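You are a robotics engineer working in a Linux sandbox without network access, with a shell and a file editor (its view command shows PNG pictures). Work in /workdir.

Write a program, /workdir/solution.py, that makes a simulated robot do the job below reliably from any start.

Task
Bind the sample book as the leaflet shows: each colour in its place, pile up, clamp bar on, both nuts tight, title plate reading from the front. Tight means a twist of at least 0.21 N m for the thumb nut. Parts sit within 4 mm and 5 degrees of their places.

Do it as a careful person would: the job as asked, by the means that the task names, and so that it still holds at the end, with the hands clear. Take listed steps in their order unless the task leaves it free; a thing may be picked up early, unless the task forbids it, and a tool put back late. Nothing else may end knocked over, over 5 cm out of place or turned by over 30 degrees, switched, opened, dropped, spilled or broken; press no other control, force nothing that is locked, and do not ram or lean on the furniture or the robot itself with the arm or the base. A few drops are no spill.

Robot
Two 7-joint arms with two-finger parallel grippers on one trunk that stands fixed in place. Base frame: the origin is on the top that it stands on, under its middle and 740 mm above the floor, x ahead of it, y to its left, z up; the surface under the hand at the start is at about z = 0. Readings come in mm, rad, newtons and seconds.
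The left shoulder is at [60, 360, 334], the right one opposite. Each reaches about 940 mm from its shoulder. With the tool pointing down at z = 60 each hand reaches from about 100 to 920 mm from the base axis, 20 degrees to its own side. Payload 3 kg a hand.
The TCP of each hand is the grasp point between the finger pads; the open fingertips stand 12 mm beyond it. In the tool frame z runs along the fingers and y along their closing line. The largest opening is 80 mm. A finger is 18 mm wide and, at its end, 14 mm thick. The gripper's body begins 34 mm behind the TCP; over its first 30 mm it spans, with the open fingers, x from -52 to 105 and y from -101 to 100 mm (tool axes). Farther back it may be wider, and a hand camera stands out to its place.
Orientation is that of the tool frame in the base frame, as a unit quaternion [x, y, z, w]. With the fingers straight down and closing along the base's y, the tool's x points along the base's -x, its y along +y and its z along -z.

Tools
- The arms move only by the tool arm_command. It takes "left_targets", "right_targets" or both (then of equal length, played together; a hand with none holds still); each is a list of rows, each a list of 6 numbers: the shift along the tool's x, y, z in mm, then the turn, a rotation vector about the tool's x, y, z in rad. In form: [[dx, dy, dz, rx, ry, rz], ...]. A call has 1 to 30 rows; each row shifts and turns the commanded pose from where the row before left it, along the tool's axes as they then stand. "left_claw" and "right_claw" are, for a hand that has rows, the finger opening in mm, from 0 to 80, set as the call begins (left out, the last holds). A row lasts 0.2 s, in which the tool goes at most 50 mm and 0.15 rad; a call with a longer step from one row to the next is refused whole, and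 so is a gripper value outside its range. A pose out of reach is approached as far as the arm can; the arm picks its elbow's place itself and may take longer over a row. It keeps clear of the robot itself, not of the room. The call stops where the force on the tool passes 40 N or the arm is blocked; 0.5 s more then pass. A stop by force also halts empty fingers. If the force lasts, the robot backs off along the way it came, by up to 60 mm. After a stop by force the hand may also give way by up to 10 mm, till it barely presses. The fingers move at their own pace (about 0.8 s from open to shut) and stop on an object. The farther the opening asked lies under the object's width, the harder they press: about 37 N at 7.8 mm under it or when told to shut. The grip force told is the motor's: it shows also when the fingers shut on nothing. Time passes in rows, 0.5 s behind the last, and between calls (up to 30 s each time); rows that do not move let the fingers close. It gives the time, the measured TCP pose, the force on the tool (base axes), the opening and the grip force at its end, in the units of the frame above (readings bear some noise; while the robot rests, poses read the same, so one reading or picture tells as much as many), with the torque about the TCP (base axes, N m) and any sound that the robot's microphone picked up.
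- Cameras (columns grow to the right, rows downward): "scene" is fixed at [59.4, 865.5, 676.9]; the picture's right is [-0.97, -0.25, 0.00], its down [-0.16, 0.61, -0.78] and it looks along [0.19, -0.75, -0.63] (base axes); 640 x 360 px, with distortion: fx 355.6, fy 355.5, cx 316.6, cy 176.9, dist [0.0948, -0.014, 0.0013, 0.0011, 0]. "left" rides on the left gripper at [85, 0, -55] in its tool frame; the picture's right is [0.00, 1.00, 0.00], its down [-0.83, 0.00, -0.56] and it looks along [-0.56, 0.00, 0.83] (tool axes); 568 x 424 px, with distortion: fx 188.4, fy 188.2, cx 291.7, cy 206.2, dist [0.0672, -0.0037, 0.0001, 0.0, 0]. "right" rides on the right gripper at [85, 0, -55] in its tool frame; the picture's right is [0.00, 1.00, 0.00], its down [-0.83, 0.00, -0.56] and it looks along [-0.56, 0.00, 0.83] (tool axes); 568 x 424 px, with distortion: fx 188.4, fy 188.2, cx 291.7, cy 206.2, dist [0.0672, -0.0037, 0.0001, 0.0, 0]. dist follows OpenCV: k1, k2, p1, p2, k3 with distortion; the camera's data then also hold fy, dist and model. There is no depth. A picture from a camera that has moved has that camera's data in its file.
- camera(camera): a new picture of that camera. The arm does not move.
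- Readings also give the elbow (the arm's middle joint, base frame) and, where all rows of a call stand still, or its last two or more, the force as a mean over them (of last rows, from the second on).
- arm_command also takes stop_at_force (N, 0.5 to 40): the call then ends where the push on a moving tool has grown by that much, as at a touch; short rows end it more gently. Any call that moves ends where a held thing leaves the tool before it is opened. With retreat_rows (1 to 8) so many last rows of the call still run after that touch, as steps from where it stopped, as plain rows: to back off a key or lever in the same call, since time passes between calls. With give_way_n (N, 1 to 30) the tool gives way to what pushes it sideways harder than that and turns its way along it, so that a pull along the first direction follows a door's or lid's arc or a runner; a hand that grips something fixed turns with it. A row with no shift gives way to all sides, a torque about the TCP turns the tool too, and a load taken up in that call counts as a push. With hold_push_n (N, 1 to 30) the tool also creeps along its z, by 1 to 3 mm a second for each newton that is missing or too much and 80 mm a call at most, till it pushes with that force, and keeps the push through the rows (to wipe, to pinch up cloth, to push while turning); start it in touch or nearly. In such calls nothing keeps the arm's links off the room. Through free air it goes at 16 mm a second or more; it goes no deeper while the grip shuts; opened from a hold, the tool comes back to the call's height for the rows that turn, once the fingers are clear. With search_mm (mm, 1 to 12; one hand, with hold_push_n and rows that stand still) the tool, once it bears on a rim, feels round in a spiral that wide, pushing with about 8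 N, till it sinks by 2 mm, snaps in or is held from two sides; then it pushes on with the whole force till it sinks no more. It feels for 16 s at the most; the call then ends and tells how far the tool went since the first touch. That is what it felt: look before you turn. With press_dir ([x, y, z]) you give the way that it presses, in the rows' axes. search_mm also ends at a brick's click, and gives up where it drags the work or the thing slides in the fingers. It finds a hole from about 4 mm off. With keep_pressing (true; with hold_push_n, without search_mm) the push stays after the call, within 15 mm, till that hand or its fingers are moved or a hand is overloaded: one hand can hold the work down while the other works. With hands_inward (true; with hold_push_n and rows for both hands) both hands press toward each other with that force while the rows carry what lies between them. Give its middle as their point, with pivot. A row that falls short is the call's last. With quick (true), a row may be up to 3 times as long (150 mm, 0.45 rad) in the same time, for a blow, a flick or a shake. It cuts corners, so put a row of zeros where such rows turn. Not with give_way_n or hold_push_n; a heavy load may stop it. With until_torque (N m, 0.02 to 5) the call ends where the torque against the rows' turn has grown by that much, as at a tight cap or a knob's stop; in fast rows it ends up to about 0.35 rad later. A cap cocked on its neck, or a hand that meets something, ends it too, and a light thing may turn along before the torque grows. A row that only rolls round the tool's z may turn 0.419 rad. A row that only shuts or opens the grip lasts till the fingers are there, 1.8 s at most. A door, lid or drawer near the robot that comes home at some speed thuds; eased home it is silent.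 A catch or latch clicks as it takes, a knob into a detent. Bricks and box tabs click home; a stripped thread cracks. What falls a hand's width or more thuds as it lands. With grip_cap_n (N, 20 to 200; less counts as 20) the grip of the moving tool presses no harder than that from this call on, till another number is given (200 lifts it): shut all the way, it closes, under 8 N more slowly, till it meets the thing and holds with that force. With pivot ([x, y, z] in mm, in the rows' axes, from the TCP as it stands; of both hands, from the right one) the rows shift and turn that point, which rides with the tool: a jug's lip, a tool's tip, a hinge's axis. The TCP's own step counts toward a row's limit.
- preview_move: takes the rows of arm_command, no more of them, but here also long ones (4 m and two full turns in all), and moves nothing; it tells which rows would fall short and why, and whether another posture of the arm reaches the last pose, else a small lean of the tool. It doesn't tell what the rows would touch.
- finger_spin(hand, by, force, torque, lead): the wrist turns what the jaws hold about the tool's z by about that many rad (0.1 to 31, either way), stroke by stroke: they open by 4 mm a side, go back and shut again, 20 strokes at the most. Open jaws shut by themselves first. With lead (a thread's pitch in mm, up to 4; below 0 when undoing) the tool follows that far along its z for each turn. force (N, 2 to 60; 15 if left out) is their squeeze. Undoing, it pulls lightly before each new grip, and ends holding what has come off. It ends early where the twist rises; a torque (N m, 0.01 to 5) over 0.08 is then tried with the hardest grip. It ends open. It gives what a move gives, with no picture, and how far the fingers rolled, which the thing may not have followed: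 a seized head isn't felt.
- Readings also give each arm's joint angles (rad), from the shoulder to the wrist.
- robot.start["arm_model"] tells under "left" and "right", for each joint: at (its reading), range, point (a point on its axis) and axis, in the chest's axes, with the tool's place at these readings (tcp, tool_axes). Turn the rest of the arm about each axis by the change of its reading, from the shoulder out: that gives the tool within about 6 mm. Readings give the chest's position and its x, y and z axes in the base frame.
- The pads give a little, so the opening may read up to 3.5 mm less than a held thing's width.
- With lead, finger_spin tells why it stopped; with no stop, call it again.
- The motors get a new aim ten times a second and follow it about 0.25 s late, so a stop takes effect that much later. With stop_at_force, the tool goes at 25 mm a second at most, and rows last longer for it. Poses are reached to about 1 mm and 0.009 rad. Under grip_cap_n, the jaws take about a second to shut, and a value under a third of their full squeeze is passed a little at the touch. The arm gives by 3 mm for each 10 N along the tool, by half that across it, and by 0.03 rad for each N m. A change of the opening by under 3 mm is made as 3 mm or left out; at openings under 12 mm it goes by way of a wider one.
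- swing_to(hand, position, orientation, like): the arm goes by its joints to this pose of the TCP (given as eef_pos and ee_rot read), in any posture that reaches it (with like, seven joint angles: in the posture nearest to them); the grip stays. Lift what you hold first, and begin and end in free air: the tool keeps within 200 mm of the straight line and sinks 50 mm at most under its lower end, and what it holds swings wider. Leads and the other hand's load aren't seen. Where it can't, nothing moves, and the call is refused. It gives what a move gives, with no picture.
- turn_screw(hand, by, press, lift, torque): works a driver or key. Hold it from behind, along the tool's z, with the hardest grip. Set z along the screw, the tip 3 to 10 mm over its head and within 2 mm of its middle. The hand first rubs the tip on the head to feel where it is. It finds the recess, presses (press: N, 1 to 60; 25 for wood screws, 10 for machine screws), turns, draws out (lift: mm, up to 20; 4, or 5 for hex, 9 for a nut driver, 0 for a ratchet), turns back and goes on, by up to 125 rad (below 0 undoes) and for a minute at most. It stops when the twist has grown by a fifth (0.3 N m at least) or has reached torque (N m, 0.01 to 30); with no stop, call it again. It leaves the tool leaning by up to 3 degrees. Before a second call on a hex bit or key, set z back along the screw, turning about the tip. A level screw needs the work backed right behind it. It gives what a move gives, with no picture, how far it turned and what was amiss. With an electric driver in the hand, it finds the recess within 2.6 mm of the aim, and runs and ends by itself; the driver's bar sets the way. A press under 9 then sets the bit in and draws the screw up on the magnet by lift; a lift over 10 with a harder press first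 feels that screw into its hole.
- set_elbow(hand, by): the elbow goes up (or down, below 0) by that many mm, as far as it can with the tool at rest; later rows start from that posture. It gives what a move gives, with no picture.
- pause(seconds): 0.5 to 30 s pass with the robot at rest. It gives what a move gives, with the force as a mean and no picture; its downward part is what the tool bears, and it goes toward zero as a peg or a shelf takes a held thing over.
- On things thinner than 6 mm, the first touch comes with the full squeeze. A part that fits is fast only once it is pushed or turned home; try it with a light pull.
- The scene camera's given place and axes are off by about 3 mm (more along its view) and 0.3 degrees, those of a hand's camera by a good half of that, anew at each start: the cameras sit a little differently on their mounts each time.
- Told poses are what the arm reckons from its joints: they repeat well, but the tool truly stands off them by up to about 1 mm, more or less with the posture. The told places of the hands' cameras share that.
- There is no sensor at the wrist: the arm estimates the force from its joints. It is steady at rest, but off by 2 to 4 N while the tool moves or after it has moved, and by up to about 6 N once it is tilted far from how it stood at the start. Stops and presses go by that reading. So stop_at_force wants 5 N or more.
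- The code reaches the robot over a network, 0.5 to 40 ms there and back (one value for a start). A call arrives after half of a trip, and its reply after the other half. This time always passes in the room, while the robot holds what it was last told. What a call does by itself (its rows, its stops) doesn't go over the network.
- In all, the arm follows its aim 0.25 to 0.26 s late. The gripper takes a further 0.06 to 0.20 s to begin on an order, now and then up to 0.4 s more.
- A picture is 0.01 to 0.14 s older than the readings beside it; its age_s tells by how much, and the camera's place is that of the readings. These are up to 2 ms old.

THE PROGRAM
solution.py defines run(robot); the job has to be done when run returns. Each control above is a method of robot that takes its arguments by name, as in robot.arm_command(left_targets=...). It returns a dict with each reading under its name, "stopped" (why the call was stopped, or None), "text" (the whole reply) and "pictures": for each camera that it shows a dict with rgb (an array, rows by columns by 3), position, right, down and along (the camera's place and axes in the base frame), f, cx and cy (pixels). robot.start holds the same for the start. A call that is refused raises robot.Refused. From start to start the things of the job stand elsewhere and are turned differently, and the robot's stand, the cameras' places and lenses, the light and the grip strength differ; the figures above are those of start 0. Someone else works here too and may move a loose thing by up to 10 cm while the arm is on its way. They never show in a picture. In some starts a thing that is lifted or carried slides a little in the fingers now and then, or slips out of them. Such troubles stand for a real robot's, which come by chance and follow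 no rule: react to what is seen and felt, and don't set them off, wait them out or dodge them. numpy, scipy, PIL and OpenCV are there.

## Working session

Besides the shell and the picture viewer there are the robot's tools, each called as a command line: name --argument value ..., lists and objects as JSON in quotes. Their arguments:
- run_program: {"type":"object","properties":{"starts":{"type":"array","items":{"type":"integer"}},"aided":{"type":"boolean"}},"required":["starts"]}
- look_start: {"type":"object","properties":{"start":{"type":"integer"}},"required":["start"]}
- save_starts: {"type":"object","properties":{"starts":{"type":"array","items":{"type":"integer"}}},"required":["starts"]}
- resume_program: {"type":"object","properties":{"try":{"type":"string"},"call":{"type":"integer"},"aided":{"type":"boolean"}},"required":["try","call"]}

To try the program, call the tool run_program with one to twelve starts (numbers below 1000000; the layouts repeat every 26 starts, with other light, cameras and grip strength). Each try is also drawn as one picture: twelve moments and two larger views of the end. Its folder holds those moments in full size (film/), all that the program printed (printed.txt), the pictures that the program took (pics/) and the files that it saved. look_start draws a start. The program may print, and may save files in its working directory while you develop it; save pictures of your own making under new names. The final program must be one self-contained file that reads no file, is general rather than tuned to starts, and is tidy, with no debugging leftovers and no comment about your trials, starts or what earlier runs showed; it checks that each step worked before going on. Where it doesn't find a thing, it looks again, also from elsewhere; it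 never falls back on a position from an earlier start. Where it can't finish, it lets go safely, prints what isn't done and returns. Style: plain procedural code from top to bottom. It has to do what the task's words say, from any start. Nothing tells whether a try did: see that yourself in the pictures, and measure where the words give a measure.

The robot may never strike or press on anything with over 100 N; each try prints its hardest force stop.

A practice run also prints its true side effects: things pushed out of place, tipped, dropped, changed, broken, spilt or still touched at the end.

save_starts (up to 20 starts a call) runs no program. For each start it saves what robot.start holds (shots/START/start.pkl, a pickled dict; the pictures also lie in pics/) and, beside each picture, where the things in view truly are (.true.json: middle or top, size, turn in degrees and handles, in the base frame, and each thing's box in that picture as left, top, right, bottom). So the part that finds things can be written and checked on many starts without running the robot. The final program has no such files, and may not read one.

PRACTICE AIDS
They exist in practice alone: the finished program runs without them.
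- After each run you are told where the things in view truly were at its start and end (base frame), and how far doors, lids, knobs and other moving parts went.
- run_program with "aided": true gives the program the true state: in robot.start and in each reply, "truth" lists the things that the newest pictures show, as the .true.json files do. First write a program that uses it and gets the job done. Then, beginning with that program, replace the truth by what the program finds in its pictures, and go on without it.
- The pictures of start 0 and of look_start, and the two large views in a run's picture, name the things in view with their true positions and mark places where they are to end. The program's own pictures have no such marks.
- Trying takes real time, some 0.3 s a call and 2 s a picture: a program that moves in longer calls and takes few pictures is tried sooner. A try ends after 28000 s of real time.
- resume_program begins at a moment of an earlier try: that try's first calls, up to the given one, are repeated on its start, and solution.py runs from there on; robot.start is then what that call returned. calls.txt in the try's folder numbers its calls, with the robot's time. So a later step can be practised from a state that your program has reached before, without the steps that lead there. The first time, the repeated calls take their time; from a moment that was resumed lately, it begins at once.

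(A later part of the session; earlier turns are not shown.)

```bash
cd /workdir; ls runs | tail -20; grep -n "!!\|UPSET\|LEFT\|RIGHTED\|FORGET\|upside_down\|see first" runs/029_start*/log.txt | cut -c1-260
```

```text
026_start52
026_start53
026_start54
027_start57
027_start58
027_start61
027_start63
027_start67
027_start68
027_start69
027_start73
027_start74
027_start75
027_start77
027_start80
028_start75
029_start0
029_start1
029_start3
029_start4
runs/029_start0/log.txt:23: see first nut True [304.3 232.3 0.0 y-0.0 t0.0] ((304.00,232.00,8.00),94.00,0) ((225.00,-293.00,8.00),59.00,0)
runs/029_start0/log.txt:25:UPSET 72.75
runs/029_start0/log.txt:28: see first nut True [561.6 444.3 13.4 y-120.0 t-90.0] ((557.00,436.00,13.00),-30.00,90) ((225.00,-293.00,8.00),59.00,0)
runs/029_start0/log.txt:33: see first nut True [561.4 445.0 13.4 y-120.0 t-90.0] ((557.00,436.00,13.00),-30.00,90) ((225.00,-293.00,8.00),59.00,0)
runs/029_start0/log.txt:35:UPSET 163.02
runs/029_start0/log.txt:38: see first nut True [561.2 443.7 13.4 y-120.0 t-90.0] ((557.00,436.00,13.00),-30.00,90) ((225.00,-293.00,8.00),59.00,0)
runs/029_start0/log.txt:43: see first nut True [561.2 444.0 13.4 y-120.0 t-90.0] ((557.00,436.00,13.00),-30.00,90) ((225.00,-293.00,8.00),59.00,0)
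runs/029_start0/log.txt:45:UPSET 163.25
runs/029_start0/log.txt:48: see first nut True [592.6 444.5 15.0 y-0.0 t-0.0] ((591.00,444.00,8.00),29.00,180) ((225.00,-293.00,8.00),59.00,0)
runs/029_start0/log.txt:53: see first nut True [593.4 444.7 15.0 y-0.0 t-0.0] ((591.00,444.00,8.00),29.00,180) ((225.00,-293.00,8.00),59.00,0)
runs/029_start0/log.txt:55:LEFT -107.19
runs/029_start0/log.txt:88: see first nut True [592.8 445.2 15.0 y-0.0 t-0.0]
runs/029_start0/log.txt:93: see first nut True [592.8 445.4 15.0 y-0.0 t-0.0]
runs/029_start0/log.txt:95:LEFT -106.89
runs/029_start0/log.txt:123: see first nut True [553.0 382.7 13.4 y12.0 t-90.0] ((559.00,383.00,13.00),-75.00,90) ((225.00,-293.00,8.00),59.00,0)
runs/029_start0/log.txt:132: see first nut True [552.8 382.8 13.4 y12.0 t-90.0] ((559.00,383.00,13.00),-75.00,90) ((225.00,-293.00,8.00),59.00,0)
runs/029_start0/log.txt:134:LEFT -27.99
runs/029_start0/log.txt:137: see first nut True [555.2 438.9 0.0 y-0.0 t0.0] ((555.00,438.00,8.00),-10.00,0) ((225.00,-293.00,8.00),59.00,0)
runs/029_start0/log.txt:142: see first nut True [554.4 439.1 0.0 y-0.0 t0.0] ((555.00,438.00,8.00),-10.00,0) ((225.00,-293.00,8.00),59.00,0)
runs/029_start0/log.txt:143: upside_down left [554.4 439.1 15.0 y15.0 t-0.0] 47 -> False
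runs/029_start0/log.txt:145:RIGHTED
runs/029_start0/log.txt:148: see first nut True [559.1 440.8 0.0 y-0.0 t0.0] ((560.00,439.00,8.00),-7.00,0) ((225.00,-293.00,8.00),59.00,0)
runs/029_start0/log.txt:153: see first nut True [558.7 440.9 0.0 y-0.0 t0.0] ((560.00,439.00,8.00),-7.00,0) ((225.00,-293.00,8.00),59.00,0)
runs/029_start0/log.txt:155:UPSET 72.90
runs/029_start0/log.txt:158: see first nut True [528.4 434.7 13.4 y-168.0 t-90.0] ((520.00,432.00,13.00),105.00,90) ((225.00,-293.00,8.00),59.00,0)
runs/029_start0/log.txt:163: see first nut True [529.0 435.2 13.4 y-168.0 t-90.0] ((520.00,432.00,13.00),105.00,90) ((225.00,-293.00,8.00),59.00,0)
runs/029_start0/log.txt:165:UPSET 163.29
runs/029_start0/log.txt:168: see first nut True [595.9 444.8 15.0 y-0.0 t-0.0] ((596.00,444.00,8.00),34.00,180) ((225.00,-293.00,8.00),59.00,0)
runs/029_start0/log.txt:170:FORGET
runs/029_start0/log.txt:174: see first nut True [593.4 444.8 0.0 y-0.0 t0.0] ((596.00,444.00,8.00),34.00,180) ((225.00,-293.00,8.00),59.00,0)
runs/029_start0/log.txt:175: upside_down left [593.4 444.8 15.0 y15.0 t-0.0] 47 -> True
runs/029_start0/log.txt:178: see first nut True [594.3 446.3 15.0 y-0.0 t-0.0]
runs/029_start0/log.txt:180:LEFT -106.86
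runs/029_start0/log.txt:183: see first nut True [548.6 437.2 13.4 y12.0 t-90.0] ((555.00,437.00,13.00),-76.00,90) ((225.00,-293.00,8.00),59.00,0)
runs/029_start0/log.txt:188: see first nut True [548.9 437.0 13.4 y12.0 t-90.0] ((555.00,437.00,13.00),-76.00,90) ((225.00,-293.00,8.00),59.00,0)
runs/029_start0/log.txt:190:LEFT -28.09
runs/029_start0/log.txt:193: see first nut True [554.9 438.6 0.0 y-0.0 t0.0] ((555.00,438.00,8.00),-9.00,0) ((225.00,-293.00,8.00),59.00,0)
runs/029_start0/log.txt:198: see first nut True [554.2 438.9 0.0 y-0.0 t0.0] ((555.00,438.00,8.00),-9.00,0) ((225.00,-293.00,8.00),59.00,0)
runs/029_start0/log.txt:199: upside_down left [554.2 438.9 15.0 y15.0 t-0.0] 47 -> False
runs/029_start0/log.txt:201:RIGHTED
runs/029_start0/log.txt:204: see first nut True [558.9 440.3 0.0 y-0.0 t0.0] ((560.00,439.00,8.00),-7.00,0) ((225.00,-293.00,8.00),59.00,0)
runs/029_start1/log.txt:23: see first nut True [306.9 -310.0 0.0 y-0.0 t0.0] ((311.00,373.00,8.00),156.00,0) ((307.00,-309.00,8.00),15.00,0)
runs/029_start1/log.txt:25:UPSET 73.10
runs/029_start1/log.txt:28: see first nut True [457.0 -342.3 13.4 y72.0 t-90.0] ((311.00,373.00,8.00),156.00,0) ((460.00,-335.00,13.00),-14.00,90)
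runs/029_start1/log.txt:33: see first nut True [456.7 -342.7 13.4 y72.0 t-90.0] ((311.00,373.00,8.00),156.00,0) ((460.00,-335.00,13.00),-14.00,90)
runs/029_start1/log.txt:35:UPSET 163.02
runs/029_start1/log.txt:37: !! #103 t160 (524.20,-384.80,14.80) row 8 (right hand): the force on the tool passed its limit at 40 N (the readings are from after the stop) 
runs/029_start1/log.txt:39: see first nut True [525.1 -386.1 0.0 y-0.0 t0.0] ((311.00,373.00,8.00),156.00,0) ((527.00,-386.00,8.00),95.00,180)
runs/029_start1/log.txt:44: see first nut True [526.2 -385.7 15.0 y-0.0 t-0.0] ((311.00,373.00,8.00),156.00,0) ((527.00,-386.00,8.00),95.00,180)
runs/029_start1/log.txt:47: see first nut True [526.3 -386.3 15.0 y-0.0 t-0.0] ((311.00,373.00,8.00),156.00,0) ((527.00,-386.00,8.00),95.00,180)
runs/029_start1/log.txt:49:UPSET 179.78
runs/029_start1/log.txt:52: see first nut True [493.6 -382.1 15.0 y-0.0 t-0.0] ((311.00,373.00,8.00),156.00,0) ((494.00,-382.00,8.00),95.00,180)
runs/029_start1/log.txt:61: see first nut True [493.5 -383.0 15.0 y-0.0 t-0.0] ((311.00,373.00,8.00),156.00,0) ((494.00,-382.00,8.00),95.00,180)
runs/029_start1/log.txt:63:LEFT -107.12
runs/029_start1/log.txt:66: see first nut True [498.7 -325.5 13.4 y-96.0 t-90.0] ((311.00,373.00,8.00),156.00,0) ((498.00,-333.00,13.00),178.00,90)
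runs/029_start1/log.txt:71: see first nut True [499.1 -326.1 13.4 y-96.0 t-90.0] ((311.00,373.00,8.00),156.00,0) ((498.00,-333.00,13.00),178.00,90)
runs/029_start1/log.txt:73:LEFT -16.81
runs/029_start1/log.txt:76: see first nut True [562.3 -385.1 0.0 y-0.0 t0.0] ((311.00,373.00,8.00),156.00,0) ((563.00,-385.00,8.00),-163.00,0)
runs/029_start1/log.txt:81: see first nut True [562.9 -385.7 0.0 y-0.0 t0.0] ((311.00,373.00,8.00),156.00,0) ((563.00,-385.00,8.00),-163.00,0)
runs/029_start1/log.txt:82: upside_down right [562.9 -385.7 15.0 y-0.0 t-0.0] 47 -> False
runs/029_start1/log.txt:84:RIGHTED
runs/029_start1/log.txt:87: see first nut True [564.9 -388.7 0.0 y-0.0 t0.0] ((311.00,373.00,8.00),156.00,0) ((565.00,-388.00,8.00),-157.00,0)
runs/029_start1/log.txt:92: see first nut True [563.8 -388.4 0.0 y-0.0 t0.0] ((311.00,373.00,8.00),156.00,0) ((565.00,-388.00,8.00),-157.00,0)
runs/029_start1/log.txt:94:UPSET 73.33
runs/029_start1/log.txt:97: see first nut True [532.1 -389.0 13.4 y168.0 t-90.0] ((311.00,373.00,8.00),156.00,0) ((525.00,-387.00,13.00),80.00,90)
runs/029_start1/log.txt:102: see first nut True [532.9 -389.7 13.4 y168.0 t-90.0] ((311.00,373.00,8.00),156.00,0) ((525.00,-387.00,13.00),80.00,90)
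runs/029_start1/log.txt:104:UPSET 162.82
runs/029_start1/log.txt:107: see first nut True [563.3 -380.1 0.0 y-0.0 t0.0] ((311.00,373.00,8.00),156.00,0) ((565.00,-380.00,8.00),85.00,180)
runs/029_start1/log.txt:112: see first nut True [563.5 -381.0 15.0 y-0.0 t-0.0] ((311.00,373.00,8.00),156.00,0) ((565.00,-380.00,8.00),85.00,180)
runs/029_start1/log.txt:115: see first nut True [563.6 -381.1 15.0 y-0.0 t-0.0] ((311.00,373.00,8.00),156.00,0) ((565.00,-380.00,8.00),85.00,180)
runs/029_start1/log.txt:117:UPSET 179.65
runs/029_start1/log.txt:120: see first nut True [529.5 -384.1 15.0 y-0.0 t-0.0] ((311.00,373.00,8.00),156.00,0) ((531.00,-384.00,8.00),130.00,180)
runs/029_start1/log.txt:122:FORGET
runs/029_start1/log.txt:126: see first nut True [528.8 -384.5 0.0 y-0.0 t0.0] ((311.00,373.00,8.00),156.00,0) ((531.00,-384.00,8.00),130.00,180)
runs/029_start1/log.txt:127: upside_down right [528.8 -384.5 15.0 y-0.0 t-0.0] 47 -> True
runs/029_start1/log.txt:130: see first nut True [529.4 -385.0 15.0 y-0.0 t-0.0] ((311.00,373.00,8.00),156.00,0) ((530.00,-384.00,8.00),130.00,180)
runs/029_start1/log.txt:132:LEFT -107.03
runs/029_start1/log.txt:135: see first nut True [525.7 -374.3 13.4 y-72.0 t-90.0] ((311.00,373.00,8.00),156.00,0) ((529.00,-381.00,13.00),-165.00,90)
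runs/029_start1/log.txt:140: see first nut True [526.0 -374.8 13.4 y-72.0 t-90.0] ((311.00,373.00,8.00),156.00,0) ((529.00,-381.00,13.00),-165.00,90)
runs/029_start1/log.txt:142:LEFT -16.88
runs/029_start1/log.txt:145: see first nut True [526.3 -383.9 0.0 y-0.0 t0.0] ((311.00,373.00,8.00),156.00,0) ((527.00,-384.00,8.00),-140.00,0)
runs/029_start1/log.txt:150: see first nut True [526.8 -384.2 0.0 y-0.0 t0.0] ((311.00,373.00,8.00),156.00,0) ((527.00,-384.00,8.00),-140.00,0)
runs/029_start1/log.txt:151: upside_down right [526.8 -384.2 15.0 y-0.0 t-0.0] 47 -> False
runs/029_start1/log.txt:153:RIGHTED
runs/029_start1/log.txt:156: see first nut True [530.1 -385.1 0.0 y-0.0 t0.0] ((311.00,373.00,8.00),156.00,0) ((530.00,-385.00,8.00),-140.00,0)
runs/029_start3/log.txt:23: see first nut True [287.0 -305.0 0.0 y-0.0 t0.0] ((242.00,308.00,8.00),144.00,0) ((286.00,-304.00,8.00),116.00,0)
runs/029_start3/log.txt:25:UPSET 72.93
runs/029_start3/log.txt:28: see first nut True [514.9 -487.0 13.4 y96.0 t-90.0] ((242.00,308.00,8.00),144.00,0) ((514.00,-478.00,13.00),0.00,90)
runs/029_start3/log.txt:33: see first nut True [513.3 -487.6 13.4 y84.0 t-90.0] ((242.00,308.00,8.00),144.00,0) ((514.00,-478.00,13.00),0.00,90)
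runs/029_start3/log.txt:35:UPSET 163.28
runs/029_start3/log.txt:38: see first nut True [517.5 -477.7 15.0 y-0.0 t-0.0] ((242.00,308.00,8.00),144.00,0) ((517.00,-477.00,8.00),-65.00,180)
runs/029_start3/log.txt:43: see first nut True [517.7 -477.3 15.0 y-0.0 t-0.0] ((242.00,308.00,8.00),144.00,0) ((517.00,-477.00,8.00),-65.00,180)
runs/029_start3/log.txt:45:LEFT -107.07
runs/029_start3/log.txt:50: !! #126 t190 (540.60,-486.70,15.00) row 1 (right hand): the force on the tool passed its limit at 40 N (the readings are from after the stop) 
runs/029_start3/log.txt:52: see first nut True [540.1 -484.6 13.4 y-36.0 t-90.0] ((242.00,308.00,8.00),144.00,0) ((545.00,-489.00,13.00),60.00,90)
runs/029_start3/log.txt:57: see first nut True [541.2 -484.8 13.4 y-36.0 t-90.0] ((242.00,308.00,8.00),144.00,0) ((545.00,-489.00,13.00),60.00,90)
runs/029_start3/log.txt:59:LEFT -20.98
runs/029_start3/log.txt:62: see first nut True [545.6 -489.2 0.0 y-0.0 t0.0] ((242.00,308.00,8.00),144.00,0) ((545.00,-489.00,8.00),-14.00,0)
runs/029_start3/log.txt:67: see first nut True [545.8 -488.5 0.0 y-0.0 t0.0] ((242.00,308.00,8.00),144.00,0) ((545.00,-489.00,8.00),-14.00,0)
runs/029_start3/log.txt:68: upside_down right [545.8 -488.5 15.0 y-15.0 t-0.0] 47 -> False
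runs/029_start3/log.txt:70:RIGHTED
runs/029_start3/log.txt:73: see first nut True [547.4 -490.4 0.0 y-0.0 t0.0] ((242.00,308.00,8.00),144.00,0) ((547.00,-491.00,8.00),-13.00,0)
runs/029_start3/log.txt:78: see first nut True [547.1 -490.1 0.0 y-0.0 t0.0] ((242.00,308.00,8.00),144.00,0) ((547.00,-491.00,8.00),-13.00,0)
runs/029_start3/log.txt:80:UPSET 73.01
runs/029_start3/log.txt:83: see first nut True [551.6 -494.0 13.4 y144.0 t-90.0] ((242.00,308.00,8.00),144.00,0) ((545.00,-489.00,13.00),-120.00,90)
runs/029_start3/log.txt:88: see first nut True [552.8 -494.4 13.4 y144.0 t-90.0] ((242.00,308.00,8.00),144.00,0) ((545.00,-489.00,13.00),-120.00,90)
runs/029_start3/log.txt:90:UPSET 159.28
runs/029_start3/log.txt:92: !! #195 t284 (544.00,-476.20,64.80) row 8 (right hand): the held thing left the tool 
runs/029_start3/log.txt:95: see first nut True [510.9 -454.1 4.3 y-36.0 t38.0] ((242.00,308.00,8.00),144.00,0) ((513.00,-457.00,10.00),172.00,38)
runs/029_start3/log.txt:100: see first nut True [509.0 -452.7 4.3 y-36.0 t38.0] ((242.00,308.00,8.00),144.00,0) ((513.00,-457.00,10.00),172.00,38)
runs/029_start3/log.txt:102:UPSET 110.61
runs/029_start3/log.txt:104: !! #213 t308 (539.20,-441.70,64.90) row 13 (right hand): the held thing left the tool 
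runs/029_start3/log.txt:107: see first nut True [539.8 -441.3 0.0 y-0.0 t0.0] ((242.00,308.00,8.00),144.00,0) ((539.00,-441.00,8.00),122.00,0)
runs/029_start3/log.txt:112: see first nut True [539.2 -440.5 0.0 y-0.0 t0.0] ((242.00,308.00,8.00),144.00,0) ((539.00,-441.00,8.00),122.00,0)
runs/029_start3/log.txt:114:UPSET 72.87
runs/029_start3/log.txt:117: see first nut True [574.0 -439.5 0.0 y-0.0 t0.0] ((242.00,308.00,8.00),144.00,0) ((573.00,-439.00,8.00),-43.00,0)
runs/029_start3/log.txt:119:FORGET
runs/029_start3/log.txt:123: see first nut True [574.1 -439.0 0.0 y-0.0 t0.0] ((242.00,308.00,8.00),144.00,0) ((573.00,-439.00,8.00),-43.00,0)
runs/029_start3/log.txt:124: upside_down right [574.1 -439.0 15.0 y-15.0 t-0.0] 47 -> False
runs/029_start3/log.txt:126:RIGHTED
runs/029_start3/log.txt:129: see first nut True [560.0 -438.6 0.0 y-0.0 t0.0] ((242.00,308.00,8.00),144.00,0) ((559.00,-439.00,8.00),-37.00,0)
runs/029_start4/log.txt:23: see first nut True [281.6 -271.8 0.0 y-0.0 t0.0] ((233.00,281.00,8.00),97.00,0) ((280.00,-270.00,8.00),-21.00,0)
runs/029_start4/log.txt:25:UPSET 73.29
runs/029_start4/log.txt:28: see first nut True [379.9 -458.2 0.0 y-0.0 t0.0] ((233.00,281.00,8.00),97.00,0) ((379.00,-457.00,8.00),-68.00,0)
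runs/029_start4/log.txt:33: see first nut True [379.3 -458.0 0.0 y-0.0 t0.0] ((233.00,281.00,8.00),97.00,0) ((379.00,-457.00,8.00),-68.00,0)
runs/029_start4/log.txt:35:UPSET 72.83
runs/029_start4/log.txt:38: see first nut True [382.9 -447.9 13.4 y96.0 t-90.0] ((233.00,281.00,8.00),97.00,0) ((382.00,-440.00,13.00),-170.00,90)
runs/029_start4/log.txt:43: see first nut True [383.5 -448.9 13.4 y96.0 t-90.0] ((233.00,281.00,8.00),97.00,0) ((382.00,-440.00,13.00),-170.00,90)
runs/029_start4/log.txt:45:UPSET 159.04
runs/029_start4/log.txt:48: see first nut True [578.4 -497.5 0.0 y-0.0 t0.0] ((233.00,281.00,8.00),97.00,0) ((578.00,-497.00,8.00),-54.00,180)
runs/029_start4/log.txt:53: see first nut True [578.8 -497.7 15.0 y-0.0 t-0.0] ((233.00,281.00,8.00),97.00,0) ((578.00,-497.00,8.00),-54.00,180)
runs/029_start4/log.txt:56: see first nut True [579.0 -497.8 15.0 y-0.0 t-0.0] ((233.00,281.00,8.00),97.00,0) ((578.00,-497.00,8.00),-54.00,180)
runs/029_start4/log.txt:58:UPSET -179.88
runs/029_start4/log.txt:60: !! #137 t220 (548.60,-490.40,36.30) row 4 (right hand): the held thing left the tool 
runs/029_start4/log.txt:62: see first nut True [546.4 -480.1 15.0 y-0.0 t-0.0] ((233.00,281.00,8.00),97.00,0) ((546.00,-480.00,8.00),-97.00,180)
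runs/029_start4/log.txt:67: see first nut True [546.3 -480.0 15.0 y-0.0 t-0.0] ((233.00,281.00,8.00),97.00,0) ((546.00,-480.00,8.00),-97.00,180)
runs/029_start4/log.txt:69:LEFT -106.77
runs/029_start4/log.txt:72: see first nut True [560.7 -489.8 4.3 y156.0 t38.0] ((233.00,281.00,8.00),97.00,0) ((556.00,-487.00,10.00),53.00,38)
runs/029_start4/log.txt:77: see first nut True [560.7 -489.9 4.3 y156.0 t38.0] ((233.00,281.00,8.00),97.00,0) ((556.00,-487.00,10.00),53.00,38)
runs/029_start4/log.txt:79:LEFT 0.00
runs/029_start4/log.txt:82: see first nut True [547.9 -491.4 0.0 y-0.0 t0.0] ((233.00,281.00,8.00),97.00,0) ((548.00,-491.00,8.00),-137.00,0)
runs/029_start4/log.txt:87: see first nut True [548.3 -491.7 0.0 y-0.0 t0.0] ((233.00,281.00,8.00),97.00,0) ((548.00,-491.00,8.00),-137.00,0)
runs/029_start4/log.txt:88: upside_down right [548.3 -491.7 15.0 y-15.0 t-0.0] 47 -> False
runs/029_start4/log.txt:90:RIGHTED
runs/029_start4/log.txt:93: see first nut True [547.1 -490.0 0.0 y-0.0 t0.0] ((233.00,281.00,8.00),97.00,0) ((547.00,-489.00,8.00),-137.00,0)
runs/029_start4/log.txt:98: see first nut True [547.0 -489.6 0.0 y-0.0 t0.0] ((233.00,281.00,8.00),97.00,0) ((547.00,-489.00,8.00),-137.00,0)
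runs/029_start4/log.txt:100:UPSET 73.25
runs/029_start4/log.txt:103: see first nut True [586.0 -500.4 13.4 y156.0 t-90.0] ((233.00,281.00,8.00),97.00,0) ((579.00,-497.00,13.00),72.00,90)
runs/029_start4/log.txt:108: see first nut True [587.4 -499.5 13.4 y168.0 t-90.0] ((233.00,281.00,8.00),97.00,0) ((579.00,-497.00,13.00),72.00,90)
runs/029_start4/log.txt:110:UPSET 152.01
runs/029_start4/log.txt:113: see first nut True [612.1 -509.3 15.0 y-0.0 t-0.0] ((233.00,281.00,8.00),97.00,0) ((611.00,-509.00,8.00),85.00,180)
runs/029_start4/log.txt:115:FORGET
runs/029_start4/log.txt:119: see first nut True [610.6 -509.0 0.0 y-0.0 t0.0] ((233.00,281.00,8.00),97.00,0) ((611.00,-509.00,8.00),85.00,180)
runs/029_start4/log.txt:120: upside_down right [610.6 -509.0 15.0 y-15.0 t-0.0] 47 -> True
runs/029_start4/log.txt:123: see first nut True [611.9 -510.2 15.0 y-0.0 t-0.0] ((233.00,281.00,8.00),97.00,0) ((611.00,-510.00,8.00),85.00,180)
runs/029_start4/log.txt:125:LEFT -107.46
runs/029_start4/log.txt:128: see first nut True [573.4 -492.9 13.4 y-24.0 t-90.0] ((233.00,281.00,8.00),97.00,0) ((580.00,-495.00,13.00),-109.00,90)
runs/029_start4/log.txt:133: see first nut True [574.3 -493.0 13.4 y-24.0 t-90.0] ((233.00,281.00,8.00),97.00,0) ((580.00,-495.00,13.00),-109.00,90)
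runs/029_start4/log.txt:135:LEFT -34.83
runs/029_start4/log.txt:138: see first nut True [576.9 -497.2 0.0 y-0.0 t0.0] ((233.00,281.00,8.00),97.00,0) ((576.00,-496.00,8.00),-138.00,0)
runs/029_start4/log.txt:143: see first nut True [577.1 -497.4 0.0 y-0.0 t0.0] ((233.00,281.00,8.00),97.00,0) ((576.00,-496.00,8.00),-138.00,0)
runs/029_start4/log.txt:144: upside_down right [577.1 -497.4 15.0 y-15.0 t-0.0] 47 -> False
runs/029_start4/log.txt:146:RIGHTED
runs/029_start4/log.txt:149: see first nut True [582.4 -499.4 0.0 y-0.0 t0.0] ((233.00,281.00,8.00),97.00,0) ((582.00,-499.00,8.00),-136.00,0)
```

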